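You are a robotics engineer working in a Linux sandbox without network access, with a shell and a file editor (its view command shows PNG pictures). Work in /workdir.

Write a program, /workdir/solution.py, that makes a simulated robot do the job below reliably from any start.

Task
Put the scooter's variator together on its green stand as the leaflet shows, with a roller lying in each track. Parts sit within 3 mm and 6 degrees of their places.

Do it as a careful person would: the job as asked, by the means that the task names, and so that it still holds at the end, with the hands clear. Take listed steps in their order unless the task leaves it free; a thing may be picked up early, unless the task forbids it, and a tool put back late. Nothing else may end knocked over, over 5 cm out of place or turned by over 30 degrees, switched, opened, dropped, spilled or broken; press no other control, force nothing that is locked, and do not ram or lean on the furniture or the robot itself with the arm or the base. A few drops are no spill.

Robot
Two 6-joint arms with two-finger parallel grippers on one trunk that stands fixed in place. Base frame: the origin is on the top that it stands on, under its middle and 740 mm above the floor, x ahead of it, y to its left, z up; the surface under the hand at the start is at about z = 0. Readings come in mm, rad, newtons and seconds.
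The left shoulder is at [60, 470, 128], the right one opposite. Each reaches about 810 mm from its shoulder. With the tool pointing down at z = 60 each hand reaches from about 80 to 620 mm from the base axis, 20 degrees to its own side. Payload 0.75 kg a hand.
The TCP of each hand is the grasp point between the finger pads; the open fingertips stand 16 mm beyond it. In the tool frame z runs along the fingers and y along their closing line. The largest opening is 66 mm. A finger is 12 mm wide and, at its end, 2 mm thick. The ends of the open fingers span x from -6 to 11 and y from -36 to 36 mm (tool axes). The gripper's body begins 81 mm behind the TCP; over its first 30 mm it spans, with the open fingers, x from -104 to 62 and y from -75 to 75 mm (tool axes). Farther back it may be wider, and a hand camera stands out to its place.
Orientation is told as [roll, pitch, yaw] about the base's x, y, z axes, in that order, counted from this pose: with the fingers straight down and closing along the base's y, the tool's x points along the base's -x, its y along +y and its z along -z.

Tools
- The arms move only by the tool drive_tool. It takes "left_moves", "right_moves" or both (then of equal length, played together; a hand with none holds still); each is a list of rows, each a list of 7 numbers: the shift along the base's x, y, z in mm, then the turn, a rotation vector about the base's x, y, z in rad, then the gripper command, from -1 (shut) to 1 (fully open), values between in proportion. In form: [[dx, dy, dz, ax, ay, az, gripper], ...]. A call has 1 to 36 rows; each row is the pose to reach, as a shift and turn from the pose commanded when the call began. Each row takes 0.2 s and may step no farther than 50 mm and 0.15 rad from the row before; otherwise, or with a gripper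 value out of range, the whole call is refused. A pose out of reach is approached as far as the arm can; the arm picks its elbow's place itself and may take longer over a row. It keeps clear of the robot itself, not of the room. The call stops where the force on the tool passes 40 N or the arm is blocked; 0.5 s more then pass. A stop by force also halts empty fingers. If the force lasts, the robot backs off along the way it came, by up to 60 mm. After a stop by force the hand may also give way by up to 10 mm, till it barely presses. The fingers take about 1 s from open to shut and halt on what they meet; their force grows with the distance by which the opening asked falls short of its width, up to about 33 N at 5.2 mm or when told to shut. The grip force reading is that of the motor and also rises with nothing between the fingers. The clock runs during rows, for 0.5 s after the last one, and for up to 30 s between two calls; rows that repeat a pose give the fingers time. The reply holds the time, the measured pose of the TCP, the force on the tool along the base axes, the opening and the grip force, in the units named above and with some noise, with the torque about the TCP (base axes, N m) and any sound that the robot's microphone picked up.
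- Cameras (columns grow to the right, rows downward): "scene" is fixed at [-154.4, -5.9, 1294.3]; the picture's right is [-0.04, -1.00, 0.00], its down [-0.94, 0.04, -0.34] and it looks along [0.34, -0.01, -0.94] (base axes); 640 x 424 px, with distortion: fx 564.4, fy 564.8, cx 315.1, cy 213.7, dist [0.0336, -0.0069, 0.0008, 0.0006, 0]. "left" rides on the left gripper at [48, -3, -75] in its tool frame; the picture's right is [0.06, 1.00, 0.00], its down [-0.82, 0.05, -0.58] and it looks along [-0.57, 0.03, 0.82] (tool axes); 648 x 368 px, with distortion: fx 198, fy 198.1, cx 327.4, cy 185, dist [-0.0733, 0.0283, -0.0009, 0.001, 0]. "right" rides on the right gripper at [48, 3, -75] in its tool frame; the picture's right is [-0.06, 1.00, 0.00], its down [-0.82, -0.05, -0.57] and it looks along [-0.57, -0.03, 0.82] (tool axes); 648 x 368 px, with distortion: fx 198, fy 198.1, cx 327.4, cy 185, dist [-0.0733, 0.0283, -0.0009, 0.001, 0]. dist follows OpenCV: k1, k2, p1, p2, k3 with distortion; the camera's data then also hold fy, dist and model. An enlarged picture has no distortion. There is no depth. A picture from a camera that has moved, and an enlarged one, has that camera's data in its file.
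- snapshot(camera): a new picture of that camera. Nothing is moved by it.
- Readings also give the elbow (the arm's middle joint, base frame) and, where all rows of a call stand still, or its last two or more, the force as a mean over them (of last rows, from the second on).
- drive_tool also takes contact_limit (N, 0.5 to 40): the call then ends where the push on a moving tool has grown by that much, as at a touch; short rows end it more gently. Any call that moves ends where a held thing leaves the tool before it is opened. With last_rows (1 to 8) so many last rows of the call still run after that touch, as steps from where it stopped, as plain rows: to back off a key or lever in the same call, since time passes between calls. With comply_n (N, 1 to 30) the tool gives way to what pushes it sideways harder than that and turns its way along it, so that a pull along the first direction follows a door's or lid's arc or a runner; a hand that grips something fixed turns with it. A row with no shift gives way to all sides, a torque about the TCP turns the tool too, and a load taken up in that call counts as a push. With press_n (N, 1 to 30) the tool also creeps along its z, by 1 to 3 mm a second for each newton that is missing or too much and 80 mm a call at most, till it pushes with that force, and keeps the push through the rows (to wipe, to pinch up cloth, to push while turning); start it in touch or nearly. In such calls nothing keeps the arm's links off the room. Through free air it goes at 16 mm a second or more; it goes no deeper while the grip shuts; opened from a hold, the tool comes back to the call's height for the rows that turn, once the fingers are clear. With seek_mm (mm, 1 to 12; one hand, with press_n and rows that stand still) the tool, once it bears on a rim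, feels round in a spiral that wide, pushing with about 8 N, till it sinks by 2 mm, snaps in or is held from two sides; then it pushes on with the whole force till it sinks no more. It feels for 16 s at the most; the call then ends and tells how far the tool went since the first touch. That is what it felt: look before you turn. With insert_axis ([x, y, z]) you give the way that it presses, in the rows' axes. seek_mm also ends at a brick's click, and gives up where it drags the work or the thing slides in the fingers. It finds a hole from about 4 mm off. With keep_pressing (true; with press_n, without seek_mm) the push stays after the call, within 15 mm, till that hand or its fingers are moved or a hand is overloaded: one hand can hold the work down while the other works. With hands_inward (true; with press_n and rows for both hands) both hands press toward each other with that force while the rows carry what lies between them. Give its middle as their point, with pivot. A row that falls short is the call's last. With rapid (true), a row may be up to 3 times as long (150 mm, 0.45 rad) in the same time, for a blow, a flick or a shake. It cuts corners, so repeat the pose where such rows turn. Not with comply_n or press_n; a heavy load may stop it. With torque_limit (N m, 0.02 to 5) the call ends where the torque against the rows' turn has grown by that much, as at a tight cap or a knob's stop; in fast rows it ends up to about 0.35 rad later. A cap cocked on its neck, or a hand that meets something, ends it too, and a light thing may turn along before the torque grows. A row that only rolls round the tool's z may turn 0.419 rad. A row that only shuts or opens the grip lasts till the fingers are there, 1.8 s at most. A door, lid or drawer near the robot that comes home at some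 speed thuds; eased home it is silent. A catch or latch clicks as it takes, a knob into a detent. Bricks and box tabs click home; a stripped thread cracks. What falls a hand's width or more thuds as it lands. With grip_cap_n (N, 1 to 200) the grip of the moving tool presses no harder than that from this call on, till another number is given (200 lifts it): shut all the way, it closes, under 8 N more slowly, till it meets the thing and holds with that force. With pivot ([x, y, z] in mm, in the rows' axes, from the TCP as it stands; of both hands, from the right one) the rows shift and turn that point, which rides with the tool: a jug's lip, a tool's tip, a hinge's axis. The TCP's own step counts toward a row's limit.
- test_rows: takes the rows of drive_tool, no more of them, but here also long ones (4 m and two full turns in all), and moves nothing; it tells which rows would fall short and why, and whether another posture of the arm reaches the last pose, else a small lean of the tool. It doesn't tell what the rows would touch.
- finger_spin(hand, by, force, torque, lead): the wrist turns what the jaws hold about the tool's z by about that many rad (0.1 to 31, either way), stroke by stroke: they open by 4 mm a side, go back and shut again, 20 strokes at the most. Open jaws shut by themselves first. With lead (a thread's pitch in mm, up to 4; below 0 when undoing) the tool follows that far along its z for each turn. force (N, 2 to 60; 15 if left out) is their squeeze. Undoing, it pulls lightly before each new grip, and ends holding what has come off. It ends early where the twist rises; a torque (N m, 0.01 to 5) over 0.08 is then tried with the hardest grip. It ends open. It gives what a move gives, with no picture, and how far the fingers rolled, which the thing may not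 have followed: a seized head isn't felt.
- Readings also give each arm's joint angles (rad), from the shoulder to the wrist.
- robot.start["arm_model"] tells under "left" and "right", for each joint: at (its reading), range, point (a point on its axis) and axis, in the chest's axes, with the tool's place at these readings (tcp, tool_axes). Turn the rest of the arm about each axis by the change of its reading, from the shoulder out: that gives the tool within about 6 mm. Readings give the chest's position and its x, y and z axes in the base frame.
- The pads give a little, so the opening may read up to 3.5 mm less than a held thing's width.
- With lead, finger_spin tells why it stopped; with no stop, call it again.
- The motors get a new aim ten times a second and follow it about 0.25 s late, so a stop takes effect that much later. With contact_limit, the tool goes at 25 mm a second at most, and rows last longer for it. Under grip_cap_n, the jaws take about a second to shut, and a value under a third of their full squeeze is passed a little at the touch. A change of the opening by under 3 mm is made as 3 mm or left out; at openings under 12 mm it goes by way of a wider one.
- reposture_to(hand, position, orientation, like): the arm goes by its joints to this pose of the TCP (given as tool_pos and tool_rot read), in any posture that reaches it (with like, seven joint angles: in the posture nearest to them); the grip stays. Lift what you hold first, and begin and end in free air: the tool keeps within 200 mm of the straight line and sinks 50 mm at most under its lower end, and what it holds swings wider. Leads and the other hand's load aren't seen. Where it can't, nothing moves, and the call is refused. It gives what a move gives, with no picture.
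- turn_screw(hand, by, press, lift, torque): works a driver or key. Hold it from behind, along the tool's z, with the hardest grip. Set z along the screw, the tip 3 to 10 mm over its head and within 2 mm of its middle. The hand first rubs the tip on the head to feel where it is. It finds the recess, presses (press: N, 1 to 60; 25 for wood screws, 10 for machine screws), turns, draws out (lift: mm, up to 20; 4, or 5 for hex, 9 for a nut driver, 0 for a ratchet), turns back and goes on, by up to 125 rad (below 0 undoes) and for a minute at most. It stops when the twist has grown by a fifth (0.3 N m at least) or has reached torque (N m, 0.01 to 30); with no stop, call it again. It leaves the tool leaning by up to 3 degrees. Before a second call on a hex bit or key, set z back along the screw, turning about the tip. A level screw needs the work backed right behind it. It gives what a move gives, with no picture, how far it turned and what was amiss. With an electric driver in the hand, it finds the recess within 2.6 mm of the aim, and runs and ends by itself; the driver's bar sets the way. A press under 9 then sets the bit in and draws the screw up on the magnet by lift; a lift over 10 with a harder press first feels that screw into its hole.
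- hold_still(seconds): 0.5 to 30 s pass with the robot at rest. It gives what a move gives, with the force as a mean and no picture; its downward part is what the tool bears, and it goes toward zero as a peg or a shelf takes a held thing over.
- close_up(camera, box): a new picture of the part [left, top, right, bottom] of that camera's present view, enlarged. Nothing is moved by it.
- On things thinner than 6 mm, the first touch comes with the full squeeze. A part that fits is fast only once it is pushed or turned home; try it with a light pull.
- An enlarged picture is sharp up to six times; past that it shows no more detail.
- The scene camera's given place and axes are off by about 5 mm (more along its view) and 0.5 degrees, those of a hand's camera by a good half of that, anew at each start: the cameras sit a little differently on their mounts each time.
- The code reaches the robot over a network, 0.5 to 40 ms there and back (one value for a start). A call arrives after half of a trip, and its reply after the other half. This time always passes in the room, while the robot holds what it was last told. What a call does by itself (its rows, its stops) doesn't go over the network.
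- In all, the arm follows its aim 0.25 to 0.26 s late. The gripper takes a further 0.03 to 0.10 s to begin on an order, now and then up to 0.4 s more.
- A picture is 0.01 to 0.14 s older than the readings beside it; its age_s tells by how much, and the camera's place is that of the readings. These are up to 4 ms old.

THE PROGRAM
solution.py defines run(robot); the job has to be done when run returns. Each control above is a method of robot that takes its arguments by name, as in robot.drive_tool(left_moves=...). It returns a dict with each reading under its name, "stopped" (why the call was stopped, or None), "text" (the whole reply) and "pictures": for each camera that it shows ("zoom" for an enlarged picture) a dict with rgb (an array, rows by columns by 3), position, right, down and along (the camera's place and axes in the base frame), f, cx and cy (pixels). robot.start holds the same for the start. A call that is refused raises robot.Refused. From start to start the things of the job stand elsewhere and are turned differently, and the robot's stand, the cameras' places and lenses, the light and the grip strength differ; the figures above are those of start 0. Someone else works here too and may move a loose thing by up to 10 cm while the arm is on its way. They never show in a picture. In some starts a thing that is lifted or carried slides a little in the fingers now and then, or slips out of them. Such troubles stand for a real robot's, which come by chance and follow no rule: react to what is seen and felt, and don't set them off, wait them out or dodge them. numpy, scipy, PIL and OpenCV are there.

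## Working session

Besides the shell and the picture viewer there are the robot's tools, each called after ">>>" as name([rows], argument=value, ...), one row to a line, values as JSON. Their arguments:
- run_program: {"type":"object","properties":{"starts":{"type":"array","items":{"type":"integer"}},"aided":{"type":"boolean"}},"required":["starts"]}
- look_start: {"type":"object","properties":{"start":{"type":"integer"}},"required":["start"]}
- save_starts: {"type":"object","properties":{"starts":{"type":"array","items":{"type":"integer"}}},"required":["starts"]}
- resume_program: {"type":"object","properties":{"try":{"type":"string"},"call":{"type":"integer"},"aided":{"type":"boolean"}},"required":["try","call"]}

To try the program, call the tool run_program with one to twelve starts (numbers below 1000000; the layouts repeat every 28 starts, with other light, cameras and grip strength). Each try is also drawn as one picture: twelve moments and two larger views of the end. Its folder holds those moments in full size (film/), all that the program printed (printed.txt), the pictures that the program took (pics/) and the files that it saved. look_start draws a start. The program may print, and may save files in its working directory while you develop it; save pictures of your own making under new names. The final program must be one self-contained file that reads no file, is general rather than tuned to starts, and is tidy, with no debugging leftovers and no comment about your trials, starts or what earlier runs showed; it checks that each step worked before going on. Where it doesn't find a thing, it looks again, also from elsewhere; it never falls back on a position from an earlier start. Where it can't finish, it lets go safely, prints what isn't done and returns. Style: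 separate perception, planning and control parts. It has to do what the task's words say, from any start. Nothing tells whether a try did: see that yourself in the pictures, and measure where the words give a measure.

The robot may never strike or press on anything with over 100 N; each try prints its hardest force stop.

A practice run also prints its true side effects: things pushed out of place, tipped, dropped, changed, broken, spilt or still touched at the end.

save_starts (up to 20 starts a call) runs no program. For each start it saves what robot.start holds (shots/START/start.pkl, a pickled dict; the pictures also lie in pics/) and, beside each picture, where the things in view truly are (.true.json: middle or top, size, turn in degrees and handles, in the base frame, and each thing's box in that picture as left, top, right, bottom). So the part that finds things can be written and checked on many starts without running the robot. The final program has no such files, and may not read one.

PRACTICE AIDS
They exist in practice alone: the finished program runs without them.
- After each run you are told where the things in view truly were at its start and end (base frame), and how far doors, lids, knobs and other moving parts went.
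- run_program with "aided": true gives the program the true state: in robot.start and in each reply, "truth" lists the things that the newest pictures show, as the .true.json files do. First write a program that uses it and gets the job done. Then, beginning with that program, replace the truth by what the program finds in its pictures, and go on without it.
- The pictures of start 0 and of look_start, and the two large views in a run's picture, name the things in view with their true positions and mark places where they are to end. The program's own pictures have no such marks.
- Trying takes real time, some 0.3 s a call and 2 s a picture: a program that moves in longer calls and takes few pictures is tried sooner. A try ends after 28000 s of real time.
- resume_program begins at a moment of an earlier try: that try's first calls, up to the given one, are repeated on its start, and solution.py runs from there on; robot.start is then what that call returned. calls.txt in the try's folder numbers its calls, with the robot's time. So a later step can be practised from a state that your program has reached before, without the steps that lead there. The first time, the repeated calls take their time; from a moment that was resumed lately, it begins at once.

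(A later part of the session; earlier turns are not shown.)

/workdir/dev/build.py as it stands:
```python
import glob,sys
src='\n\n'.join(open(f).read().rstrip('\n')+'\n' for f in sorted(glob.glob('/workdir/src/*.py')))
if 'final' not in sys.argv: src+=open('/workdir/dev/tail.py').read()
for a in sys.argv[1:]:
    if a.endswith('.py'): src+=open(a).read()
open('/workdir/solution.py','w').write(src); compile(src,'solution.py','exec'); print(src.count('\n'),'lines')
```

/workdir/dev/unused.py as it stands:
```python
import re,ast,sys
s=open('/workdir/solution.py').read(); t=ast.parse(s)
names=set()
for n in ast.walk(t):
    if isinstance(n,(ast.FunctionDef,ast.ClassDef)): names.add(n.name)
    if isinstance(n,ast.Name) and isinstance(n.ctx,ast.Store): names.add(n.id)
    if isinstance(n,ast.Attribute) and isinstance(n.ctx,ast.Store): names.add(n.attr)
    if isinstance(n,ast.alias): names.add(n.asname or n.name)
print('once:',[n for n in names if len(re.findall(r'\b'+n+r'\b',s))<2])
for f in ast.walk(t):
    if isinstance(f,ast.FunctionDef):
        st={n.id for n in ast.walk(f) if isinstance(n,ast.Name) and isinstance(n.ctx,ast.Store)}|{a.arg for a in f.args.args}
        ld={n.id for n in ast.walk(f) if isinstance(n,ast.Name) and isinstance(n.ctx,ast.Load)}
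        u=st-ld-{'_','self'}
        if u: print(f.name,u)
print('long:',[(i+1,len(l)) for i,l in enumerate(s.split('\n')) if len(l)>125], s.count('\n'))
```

```bash
cd /workdir && ls && cp -r src backup/src_063 && python dev/build.py final && python dev/unused.py; wc -l solution.py; tail -30 solution.py; ls backup
```

```text
backup
dev
pics
runs
shots
solution.py
src
start0
2072 lines
once: ['run']
any_grasp {'grasp', 'arm'}
same_arm {'grasp'}
long: [] 2072
2072 solution.py
        """Fills the seats in the leaflet's order, and looks over all that the plate will hide before it goes on."""
        setbacks, inspected = [0] * len(SEATS), False
        for _ in range(90):
            index = min(self.scene.vacant(), default=None)
            if index is None or setbacks[index] > 8:
                return
            if SEATS[index].kind == 'plate' and not inspected and not self.pulley_lost:
                worked = inspected = self.attempt(self.inspect, range(index), INSPECTIONS)
            else:
                worked = self.attempt(self.advance, index)
            setbacks[index] += not worked
            if not worked and not any(self.attempt(self.recover) for _ in range(3)):
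                return

    def withdraw(self):
        """Lets go, low over whatever is beneath, of a part that is still held, and takes the hand away."""
        arm = self.busy
        if arm and arm.held:
            points = apply(arm.hand() @ arm.held.pose, MESHES[arm.held.kind].vertices)
            self.put_down(arm, raised(arm.hand(), -self.terrain().headroom(points, 2).min()))
        self.use(None)


def run(robot):
    job = Job(robot)
    if any(job.attempt(job.get_bearings) for _ in range(3)):
        job.assemble()
    job.attempt(job.withdraw)
    undone = [SEATS[index].kind for index in job.scene.vacant()]
    print('Not done; still to be fitted: ' + ', '.join(undone) if undone else 'The variator is put together.')
final_023.py
solution_final_042.py
solution_final_047.py
src_023
src_023_ok
src_028
src_032
src_042
src_046
src_062
src_063
```

```bash
cd /workdir && cp solution.py backup/solution_final_064.py && sed -n 1,520p solution.py
```

```text
"""Puts a scooter variator together on its stand: boss, six rollers, three slide pieces, ramp plate, collar."""
from collections import namedtuple
from functools import cache
from itertools import cycle, islice, product

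import cv2
import numpy as np
from scipy.spatial import ConvexHull
from scipy.spatial.transform import Rotation


# ----------------------------------------------------------------------------------------------
# Geometry: poses (4 x 4, mm) and triangle meshes
# ----------------------------------------------------------------------------------------------

X, Y, Z = np.eye(3)


def rot(vector):
    return cv2.Rodrigues(np.array(vector, float))[0]


def rot_z(angle):
    return rot(Z * angle)


def rotvec(matrix):
    return Rotation.from_matrix(matrix[:3, :3]).as_rotvec()


def pose(matrix=np.eye(3), point=(0, 0, 0)):
    result = np.eye(4)
    result[:3, :3], result[:3, 3] = matrix, point
    return result


def shift(x=0., y=0., z=0.):
    return pose(point=(x, y, z))


def inv(a):
    return pose(a[:3, :3].T, -a[:3, :3].T @ a[:3, 3])


def apply(a, points):
    return np.asarray(points, float) @ a[:3, :3].T + a[:3, 3]


def step_pose(step):
    """The pose of a turn (first three numbers) and a shift (last three)."""
    return pose(rot(step[:3]), step[3:6])


def pose_step(a):
    return np.r_[rotvec(a), a[:3, 3]]


def is_near(a, b, distance, angle):
    step = pose_step(inv(a) @ b)
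    return np.linalg.norm(step[3:]) < distance and np.linalg.norm(step[:3]) < angle


def turned(a, matrix):
    """The pose turned about its own origin, by a turn given in the outer axes."""
    return pose(matrix @ a[:3, :3], a[:3, 3])


def levelled(a, point):
    """The upright pose that keeps this pose's heading and the place of one of its points."""
    matrix = rot_z(heading(a[:, 0]))
    return pose(matrix, apply(a, point) - matrix @ point)


def unit(v):
    return v / np.maximum(np.linalg.norm(v, axis=-1, keepdims=True), 1e-12)


def swing(a, b):
    """The shortest turn that takes direction a to direction b."""
    axis = np.cross(a, b)
    return rot(unit(axis) * np.arctan2(np.linalg.norm(axis), np.dot(a, b)))


def angle_between(a, b):
    return np.arctan2(np.linalg.norm(np.cross(a, b)), np.dot(a, b))


def heading(v):
    return np.arctan2(v[1], v[0])


def wrap(angle):
    return (angle + np.pi) % (2 * np.pi) - np.pi


def orthonormal(matrix):
    u, _, vt = np.linalg.svd(matrix)
    return u @ vt


class Mesh:
    """Triangles and the edges between them; `seam` tells edges where solids merge unseen."""

    def __init__(self, solids, seam=None):
        starts = np.cumsum([0] + [len(v) for v, _ in solids])
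        self.vertices = np.vstack([v for v, _ in solids]).astype(float)
        self.faces = np.vstack([f + s for (_, f), s in zip(solids, starts)])
        a, b, c = self.vertices[self.faces].transpose(1, 0, 2)
        self.normals = unit(np.cross(b - a, c - a))
        sides = {}
        for k, (p, q, r) in enumerate(self.faces.tolist()):
            for i, j in ((p, q), (q, r), (r, p)):
                sides.setdefault((min(i, j), max(i, j)), []).append(k)
        shared = {e: f for e, f in sides.items() if len(f) == 2}
        edges, pairs = np.array(list(shared)), np.array(list(shared.values()))
        bend = np.einsum('ij,ij->i', *self.normals[pairs.T])
        keep = bend < 0.9999
        if seam:
            keep &= ~seam(self.vertices[edges].mean(1))
        self.edges, self.pairs, self.sharp = edges[keep], pairs[keep], bend[keep] < 0.94
        self.radius = np.linalg.norm(self.vertices, axis=1).max()


def lathe(profile, n=48, arc=None):
    """Turns an anticlockwise (radius, height) outline about z; arc(radius) may limit the sweep."""
    columns = n + 1 if arc else n
    vertices, faces = [], []
    for i, (r, z) in enumerate(profile):
        angles = np.linspace(*(arc(r) if arc else (0, 2 * np.pi)), n + 1)[:columns]
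        vertices += [[r * np.cos(a), r * np.sin(a), z] for a in angles]
        j = (i + 1) % len(profile)
        for k in range(n):
            m = (k + 1) % columns
            if r > 0:
                faces.append([i * columns + k, i * columns + m, j * columns + m])
            if profile[j][0] > 0:
                faces.append([i * columns + k, j * columns + m, j * columns + k])
    if arc:
        for i in range(1, len(profile) - 1):
            faces += [[0, i * columns, (i + 1) * columns], [n, (i + 1) * columns + n, i * columns + n]]
    return np.array(vertices), np.array(faces)


def tube(outer, inner, length, outer_bevel, inner_bevel):
    h, a, b = length / 2, outer_bevel, inner_bevel
    return lathe([(inner + b, -h), (outer - a, -h), (outer, a - h), (outer, h - a),
                  (outer - a, h), (inner + b, h), (inner, h - b), (inner, b - h)], 40)


def convex(points, turn=0.):
    points = np.array(points, float)
    hull = ConvexHull(points)
    faces = hull.simplices.copy()
    a, b, c = points[faces].transpose(1, 0, 2)
    flipped = np.einsum('ij,ij->i', np.cross(b - a, c - a), hull.equations[:, :3]) < 0
    faces[flipped] = faces[flipped, ::-1]
    return points @ rot_z(turn).T, faces


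def block(xs, ys, zs, bevel=0., turn=0.):
    """A box whose top edges may be bevelled."""
    points = [[x, y, z] for x in xs for y in ys for z in (zs[0], zs[1] - bevel)]
    if bevel:
        points += [[x, y, zs[1]] for x in (xs[0] + bevel, xs[1] - bevel)
                   for y in (ys[0] + bevel, ys[1] - bevel)]
    return convex(points, turn)


# ----------------------------------------------------------------------------------------------
# Shapes of the things. The pulley's frame lies on the table under its shaft, x away from the label.
# ----------------------------------------------------------------------------------------------

BOARD_TOP, BOARD_XS, BOARD_YS, RAIL_YS = 9.2, (-120, 150), (-310, 310), np.array([299, 311])
TRACK_ANGLES = np.radians(np.arange(0, 360, 60))
RIB_ANGLES = np.radians([30, 150, 270])
SHAFT_TOP, RIB_TOP, WEDGE_TOP, TRACK_FLOOR, FLANGE_RADIUS = 84.2, 73.3, 54.2, 45.2, 51.02
PULLEY_MIDDLE = 60 * Z
LEAFLET_WIDTH, LEAFLET_SLOPE = 420., 1.75
# Until the leaflet is seen, the hand keeps out of the room behind the board, and no part is looked for far back there.
KEEP_OUT, OUT_OF_SEARCH = shift(BOARD_XS[1] + 15), shift(BOARD_XS[1] + 55)


def pulley_solids():
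    solids = [block((-69.6, 69.6), (-74.6, 74.6), (BOARD_TOP, 19.1)),
              block((-66.6, -55.55), (-35, 35), (18, 19.25)),
              lathe([(20, 28), (FLANGE_RADIUS, 38.75), (FLANGE_RADIUS, 42.25), (47, 45.3), (47, 64.65), (46.4, 65.25),
                     (44.75, 65.25), (43.75, 64.25), (43.75, 37), (20, 37)]),
              lathe([(10.77, 30), (15, 30), (15, 54.25), (14, 55.25), (11.77, 55.25), (10.77, 54.25)], 32),
              lathe([(0, 19), (7, 19), (7, SHAFT_TOP - 1.5), (5.5, SHAFT_TOP), (0, SHAFT_TOP)], 32)]
    for angle in RIB_ANGLES:
        solids.append(block((34, 46), (-2, 2), (53, RIB_TOP), 1.4, angle))
        solids.append(block((24, 28.8), (-3.5, 3.5), (53, 58.25), 1.2, angle))
    for angle in TRACK_ANGLES:
        wedge = [[44.2, 0, 37], [44.2, 0, WEDGE_TOP]]
        for tip, z in ((14.75, 37), (14.75, WEDGE_TOP - 1.2), (17.15, WEDGE_TOP)):
            wedge += [[tip, 0, z]] + [[40.6, s * (40.6 - tip) * np.tan(np.pi / 6), z] for s in (-1, 1)]
        solids.append(convex(wedge, angle + np.pi / 6))
        floor = ((27.1, 36), (27.1, TRACK_FLOOR), (44.2, 53.25), (44.2, 36))
        solids.append(convex([[x, y, z] for y in (-7.36, 7.36) for x, z in floor], angle))
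        solids.append(block((11, 27.1), (-7.36, 7.36), (36, TRACK_FLOOR), 0, angle))
    return solids


def lidded_pulley_mesh():
    """The pulley with only the edges that stay in sight when the plate lies in it or on it."""
    def seam(p):
        return (np.hypot(p[:, 0], p[:, 1]) < 44.6) & (p[:, 2] < 80.1)
    return Mesh(pulley_solids() + [lathe([(0, 60), (44.5, 60), (44.5, 80), (0, 80)])], seam)


def slide_mesh():
    """A U that opens along +x, with bevels on top."""
    back = block((-6.05, -1.8), (-5.55, 5.55), (-7.4, 7.4), 1.2)
    legs = [block((-3.1, 6.05), ys, (-7.4, 7.4), 1.2) for ys in ((-5.55, -2.35), (2.35, 5.55))]

    def seam(p):
        return (np.abs(p[:, 0] + 2.45) < 0.7) & (np.abs(p[:, 1]) > 2) & (p[:, 2] < 6.5)
    return Mesh([back, *legs], seam)


def plate_mesh():
    """The origin lies in the underside; the notches are at the ribs' angles."""
    def sweep(start):
        return lambda r: (start + np.arcsin(6.35 / r), start + 2 * np.pi / 3 - np.arcsin(6.35 / r))

    def seam(p):
        from_notch = np.abs(wrap(3 * (np.arctan2(p[:, 1], p[:, 0]) - RIB_ANGLES[0]))) / 3
        return (np.abs(np.hypot(p[:, 0], p[:, 1]) - 28) < 0.5) & (from_notch > 0.22)
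    disc = lathe([(7.3, 0), (28.2, 0), (28.2, 2.45), (11.45, 2.45), (11.45, 10.1), (11.05, 10.5), (7.3, 10.5)])
    wings = [lathe([(27.9, 0), (42.5, 0), (42.5, 2.45), (27.9, 2.45)], 16, sweep(a)) for a in RIB_ANGLES]
    return Mesh([disc, *wings], seam)


def finger_mesh(opening):
    """Both fingers in the hand's frame: the tool's axes, with the origin midway between the tips."""
    def section(side, back):
        return [[x, side * (opening / 2 + y), -back] for x in (-5 - 0.367 * back, 5 + 0.226 * back)
                for y in (-0.14 + 0.103 * back, 1.5 + 0.366 * back)]
    return Mesh([convex(section(side, 0) + section(side, 60)) for side in (-1, 1)])


PULLEY, LIDDED_PULLEY = Mesh(pulley_solids()), lidded_pulley_mesh()
MESHES = {'boss': Mesh([tube(10.5, 7.25, 38, 0.8, 0.8)]),
          'roller': Mesh([tube(9, 6.3, 14, 0.7, 0.01), tube(6.3, 3.3, 14, 0.01, 0.01)]),
          'slide': slide_mesh(),
          'plate': plate_mesh(),
          'collar': Mesh([tube(12.5, 7.25, 8, 0.4, 0.8)])}
NEEDED = {'plate': 1, 'roller': 6, 'collar': 1, 'slide': 3, 'boss': 1}
RADII = {'plate': 43, 'roller': 11, 'collar': 13, 'slide': 9, 'boss': 20}
RAILS = Mesh([block(BOARD_XS, side * RAIL_YS, (0, 29)) for side in (-1, 1)]
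             + [block((x - 7, x + 7), (y - 9, y + 9), (0, BOARD_TOP + 2)) for x in (-75, -10) for y in (135, 195, 255)])

# How each part can lie: its turn, the height of its origin, and the range of yaws that look different.
ON_SIDE = rot(Y * np.pi / 2)
RESTS = {'boss': [(np.eye(3), 19, 1), (ON_SIDE, 10.5, 180)],
         'roller': [(np.eye(3), 7, 1), (ON_SIDE, 9, 180)],
         'collar': [(np.eye(3), 4, 1), (ON_SIDE, 12.5, 180)],
         'plate': [(np.eye(3), 7.8, 120), (np.eye(3), 0, 120)],
         'slide': [(np.eye(3), 7.4, 360), (ON_SIDE, 6.05, 180), (ON_SIDE.T, 6.05, 180), (rot(X * np.pi / 2), 5.55, 360)]}
UPSIDE_DOWN = pose(rot(X * np.pi))
# The turns about their own z in which the parts fit that are not round.
SPINS = {'slide': [0], 'plate': np.radians([0, 120, 240])}

Part = namedtuple('Part', 'kind pose')

# The leaflet's steps, in order. A part first meets the pulley `entry` mm above its seat.
Seat = namedtuple('Seat', 'kind pose entry')
SEATS = ([Seat('boss', shift(z=44.1), 59.1)]
         + [Seat('roller', pose(rot_z(a)) @ pose(rot(X * np.pi / 2), (24.7, 0, WEDGE_TOP)), 9) for a in TRACK_ANGLES]
         + [Seat('slide', pose(rot_z(a)) @ shift(35.3, 0, 61.6), 19.1) for a in RIB_ANGLES]
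         + [Seat('plate', shift(z=63.2), 21), Seat('collar', shift(z=77.7), 10.5)])


def within(points, xs, ys, margin=0.):
    x, y = np.moveaxis(np.asarray(points)[..., :2], -1, 0)
    return (xs[0] - margin < x) & (x < xs[1] + margin) & (ys[0] - margin < y) & (y < ys[1] + margin)


def on_board(points, margin=0.):
    return within(points, BOARD_XS, BOARD_YS, margin)


def on_pulley(point):
    """Whether the middle of a part at rest lies too high for the work top and the stand."""
    return point[2] > 40


class Scene:
    """What is known to be where. All poses are in the frame that the pulley had when it was first seen."""

    def __init__(self):
        self.pulley, self.leaflet, self.loose, self.seated = np.eye(4), None, [], set()

    def seat(self, index):
        return SEATS[index]._replace(pose=self.pulley @ SEATS[index].pose)

    def vacant(self):
        return [index for index in range(len(SEATS)) if index not in self.seated]

    def strays(self):
        return [part for part in self.loose if on_pulley(part.pose[:3, 3])]

    def parts(self):
        return self.loose + [Part(*self.seat(index)[:2]) for index in self.seated]

    def bodies(self, without=None):
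        return [(PULLEY, self.pulley)] + [(MESHES[part.kind], part.pose) for part in self.parts() if part is not without]

    def missing(self):
        return [kind for kind, count in NEEDED.items() if sum(part.kind == kind for part in self.parts()) < count]

    def forget(self, part):
        self.loose = [other for other in self.loose if other is not part]

    def is_in_line(self, part, eye):
        """Whether, seen from here, the part lies where a known one of its kind does."""
        ray = unit(part.pose[:3, 3] - eye)
        return any(other.kind == part.kind and np.linalg.norm(np.cross(ray, other.pose[:3, 3] - eye)) < 7
                   for other in self.parts())

    def on_stand(self, point, margin=0.):
        return within(apply(inv(self.pulley), point), (-70, 70), (-75, 75), margin)

    def out_from_under(self, part):
        """The shift that takes a part on the stand out from under the pulley's flange."""
        points = apply(inv(self.pulley) @ part.pose, MESHES[part.kind].vertices)
        depth = max(FLANGE_RADIUS - np.hypot(*points[:, :2].T).min(), 0) * (not on_pulley(part.pose[:3, 3]))
        return depth * 1.2 * unit((part.pose - self.pulley)[:2, 3])

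    def buries(self, part):
        """Whether a boss, which no colour tells from the rails or the stand's label, would reach into a fixed thing."""
        x, y, z = apply(part.pose, np.outer((-12, 0, 12), Z)).T
        in_rail = within(np.c_[x, np.abs(y)], BOARD_XS, RAIL_YS, 5)
        under_flange = np.hypot(x - self.pulley[0, 3], y - self.pulley[1, 3]) < FLANGE_RADIUS + 2
        return part.kind == 'boss' and np.any((in_rail | under_flange) & (z < 34))

    def on_leaflet(self, point):
        foot = OUT_OF_SEARCH if self.leaflet is None else self.leaflet
        return within(apply(inv(foot), point), (-4, 400), (-LEAFLET_WIDTH / 2, LEAFLET_WIDTH / 2))

    def floors_near(self, point, margin):
        """The heights of the surfaces that lie within `margin` of a point."""
        radius = np.linalg.norm((point - self.pulley[:3, 3])[:2])
        surfaces = {0.: not on_board(point, 7 - margin),
                    BOARD_TOP: on_board(point, margin) and not self.on_stand(point, -margin),
                    19.1: self.on_stand(point, margin) and radius > 50 - margin}
        return [height for height, there in surfaces.items() if there]


# ----------------------------------------------------------------------------------------------
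# Perception: fitting a known shape to the edges in a picture
# ----------------------------------------------------------------------------------------------

class View:
    """A picture with its lens, the camera's `pose`, and the `covers` (camera frame) that hide things."""

    def __init__(self, picture):
        self.rgb = np.asarray(picture['rgb'])
        self.f = np.array([picture['f'], picture.get('fy', picture['f'])], float)
        self.centre = np.array([picture['cx'], picture['cy']], float)
        self.dist = np.array(picture.get('dist', np.zeros(5)), float)
        axes = np.array([picture[k] for k in ('right', 'down', 'along')]).T
        self.pose = pose(orthonormal(axes), picture['position'])
        self.size = np.array(self.rgb.shape[1::-1])
        self.smooth = cv2.GaussianBlur(np.sqrt(self.rgb.astype(np.float32) + 8) * 16, (0, 0), 0.8)
        self.maps, self.covers = {}, []

    def project(self, points):
        points = np.asarray(points, float)
        x, y = np.moveaxis(points[..., :2] / np.maximum(points[..., 2:], 1e-3), -1, 0)
        k1, k2, p1, p2, _ = self.dist
        r2 = x * x + y * y
        gain = 1 + k1 * r2 + k2 * r2 * r2
        return np.stack([x * gain + 2 * p1 * x * y + p2 * (r2 + 2 * x * x),
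                         y * gain + p1 * (r2 + 2 * y * y) + 2 * p2 * x * y], -1) * self.f + self.centre

    def rays(self, pixels):
        matrix = np.array([[self.f[0], 0, self.centre[0]], [0, self.f[1], self.centre[1]], [0, 0, 1]])
        flat = cv2.undistortPoints(np.array(pixels, float).reshape(-1, 1, 2), matrix, self.dist)[:, 0]
        return unit(np.c_[flat, np.ones(len(flat))])

    def pixels_of(self, points):
        return self.project(apply(inv(self.pose), points))

    def at_height(self, point, height):
        """The point at this height that is seen in line with another."""
        eye = self.pose[:3, 3]
        return eye + (point - eye) * (height - eye[2]) / (point[2] - eye[2])

    def covers_with(self, bodies):
        return self.covers + [(mesh, inv(self.pose) @ place) for mesh, place in bodies]

    def inside(self, pixels, margin=3):
        return np.all((pixels >= margin) & (pixels <= self.size - 1 - margin), axis=-1)

    def sample(self, pixels, image=None):
        grid = np.asarray(pixels, np.float32)
        flat = grid.reshape(len(grid), -1, 2)
        image = self.smooth if image is None else image
        values = cv2.remap(image, flat, None, cv2.INTER_LINEAR, borderMode=cv2.BORDER_REPLICATE)
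        return values.reshape(grid.shape[:-1] + image.shape[2:])

    def direction_maps(self, step):
        """How clearly an edge of each of eight directions runs near each cell of a coarser grid."""
        if step not in self.maps:
            dx, dy = (cv2.Sobel(self.smooth, cv2.CV_32F, *d) / 8 for d in ((1, 0), (0, 1)))
            xx, yy, xy = (dx * dx).sum(2), (dy * dy).sum(2), (dx * dy).sum(2)
            strength = np.clip((np.sqrt(xx + yy) - 1.2) / 5, 0, 1)
            norm = np.hypot(xx - yy, 2 * xy) + 1e-6
            self.maps[step] = []
            for angle in np.arange(8) * np.pi / 4:
                agreement = np.maximum(((xx - yy) * np.cos(angle) + 2 * xy * np.sin(angle)) / norm, 0) ** 2
                spread = cv2.dilate((strength * agreement).astype(np.float32), np.ones((step | 1,) * 2, np.uint8))
                self.maps[step].append(cv2.GaussianBlur(spread, (0, 0), step / 2)[::step, ::step])
        return self.maps[step]


def hidden(points, bodies, slack=0.35):
    """Which points (camera frame) lie behind any of the (mesh, pose) bodies."""
    result = np.zeros(len(points), bool)
    distance = np.linalg.norm(points, axis=1)
    rays = points / distance[:, None]
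    for mesh, place in bodies:
        along = rays @ place[:3, 3]
        near = np.nonzero(~result & (place[:3, 3] @ place[:3, 3] - along ** 2 < mesh.radius ** 2))[0]
        if not len(near):
            continue
        a, b, c = apply(place, mesh.vertices)[mesh.faces].transpose(1, 0, 2)
        normals = mesh.normals @ place[:3, :3].T
        offset = np.einsum('ij,ij->i', normals, a)
        a, b, c, normals, offset = (v[offset < 0] for v in (a, b, c, normals, offset))
        within = np.ones((len(near), len(a)), bool)
        for p, q in ((a, b), (b, c), (c, a)):
            within &= rays[near].astype(np.float32) @ unit(np.cross(p, q)).T.astype(np.float32) <= 1e-6
        i, j = np.nonzero(within)
        i = near[i]
        depth = offset[j] / np.minimum(np.einsum('ij,ij->i', rays[i], normals[j]), -1e-9)
        result[i[(depth > 0) & (depth < distance[i] - slack)]] = True
    return result


def edge_samples(view, mesh, place, covers=(), count=400, outline_only=False):
    """Points on the mesh's visible edges and the edges' directions there, in the mesh's frame."""
    vertices = apply(place, mesh.vertices)
    facing = np.einsum('ij,ij->i', mesh.normals @ place[:3, :3].T, vertices[mesh.faces[:, 0]]) < 0
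    first, second = facing[mesh.pairs.T]
    wanted = (first != second) | (mesh.sharp & first & (not outline_only))
    edges = mesh.edges[wanted & np.all(vertices[mesh.edges, 2] > 5, axis=1)]
    lengths = np.linalg.norm(np.diff(unit(vertices[edges]), axis=1)[:, 0], axis=1) * view.f[0]
    total = np.cumsum(lengths)
    if not len(total):
        return np.zeros((0, 3)), np.zeros((0, 3))
    marks = np.arange(1, total[-1], max(2., total[-1] / (3 * count)))
    k = np.searchsorted(total, marks)
    a, b = mesh.vertices[edges[k].T]
    points = b + (a - b) * ((total[k] - marks) / np.maximum(lengths[k], 1e-9))[:, None]
    seen = apply(place, points)
    keep = np.nonzero(view.inside(view.project(seen)))[0]
    keep = keep[~hidden(seen[keep], [*covers, (mesh, place)])]
    return points[keep], unit(b - a)[keep]


def image_normals(view, place, points, tangents):
    pixels = view.project(apply(place, points))
    along = unit(view.project(apply(place, points + 0.05 * tangents)) - pixels)
    return pixels, along[:, ::-1] * [1, -1]


def nearest_edges(view, pixels, normals, reach, full=8.):
    """For each sample the offset along its normal to the likeliest edge, and that edge's weight."""
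    line = pixels[:, None] + np.arange(-reach - 2, reach + 3)[:, None] * normals[:, None]
    along = (normals[:, ::-1] * [1, -1])[:, None]
    colours = sum(view.sample(line + t * along) for t in (-2, 0, 2)) / 3
    change = np.linalg.norm(colours[:, 2:] - colours[:, :-2], axis=2) / 2
    left, middle, right = change[:, :-2], change[:, 1:-1], change[:, 2:]
    peak = (middle > left) & (middle >= right) & (middle > 1.6)
    fraction = 0.5 * (left - right) / np.minimum(left - 2 * middle + right, -1e-6)
    offsets = np.arange(-reach, reach + 1) + np.clip(fraction, -0.5, 0.5)
    weights = np.minimum(middle * peak / full, 1)
    best = np.arange(len(pixels)), np.argmax(weights * np.exp(-2 * (offsets / reach) ** 2), axis=1)
    return offsets[best], weights[best]


def edge_cells(view, place, samples, step):
    """Where in the direction maps these edge samples lie: column, row and direction."""
    pixels, normals = image_normals(view, place, *samples)
    directions = np.round(np.arctan2(normals[:, 1], normals[:, 0]) * 8 / np.pi) % 8
    return np.c_[np.round(pixels / step), directions].astype(int).tolist()


def discount(view, covers, step):
    """Wipes the edges of known bodies from the direction maps."""
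    maps = view.direction_maps(step)
    for mesh, place in covers:
        for x, y, direction in edge_cells(view, place, edge_samples(view, mesh, place, covers, 1200), step):
            for k in (-1, 0, 1):
                maps[(direction + k) % 8][max(y - 1, 0):y + 2, max(x - 1, 0):x + 2] = 0


def search_shift(view, mesh, place, radius, covers=(), step=3, centre=(0, 0, 0), samples=None):
    """Swings the pose about the camera, by up to `radius` pixels, to where its edges fit best."""
    cells = edge_cells(view, place, samples or edge_samples(view, mesh, place, covers, 120), step)
    if len(cells) < 12:
        return place, 0.
    maps, n = view.direction_maps(step), int(radius // step)
    total = np.zeros((2 * n + 1, 2 * n + 1), np.float32)
    height, width = maps[0].shape
    for x, y, direction in cells:
        x0, x1, y0, y1 = max(x - n, 0), min(x + n + 1, width), max(y - n, 0), min(y + n + 1, height)
        if x0 < x1 and y0 < y1:
            total[y0 - y + n:y1 - y + n, x0 - x + n:x1 - x + n] += maps[direction][y0:y1, x0:x1]
    y, x = np.unravel_index(total.argmax(), total.shape)
    middle = apply(place, centre)
    aim = view.rays([view.project(middle) + np.array([x - n, y - n]) * step])[0]
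    return pose(swing(middle, aim)) @ place, float(total.max()) / len(cells)


Fit = namedtuple('Fit', 'pose score count')
# How many pixels away `fit_shape` looks for the edges, round by round.
NARROW, WIDE = (8, 6, 5, 4, 3, 3), (14, 10, 8, 6, 5, 4, 3, 3, 3)
```

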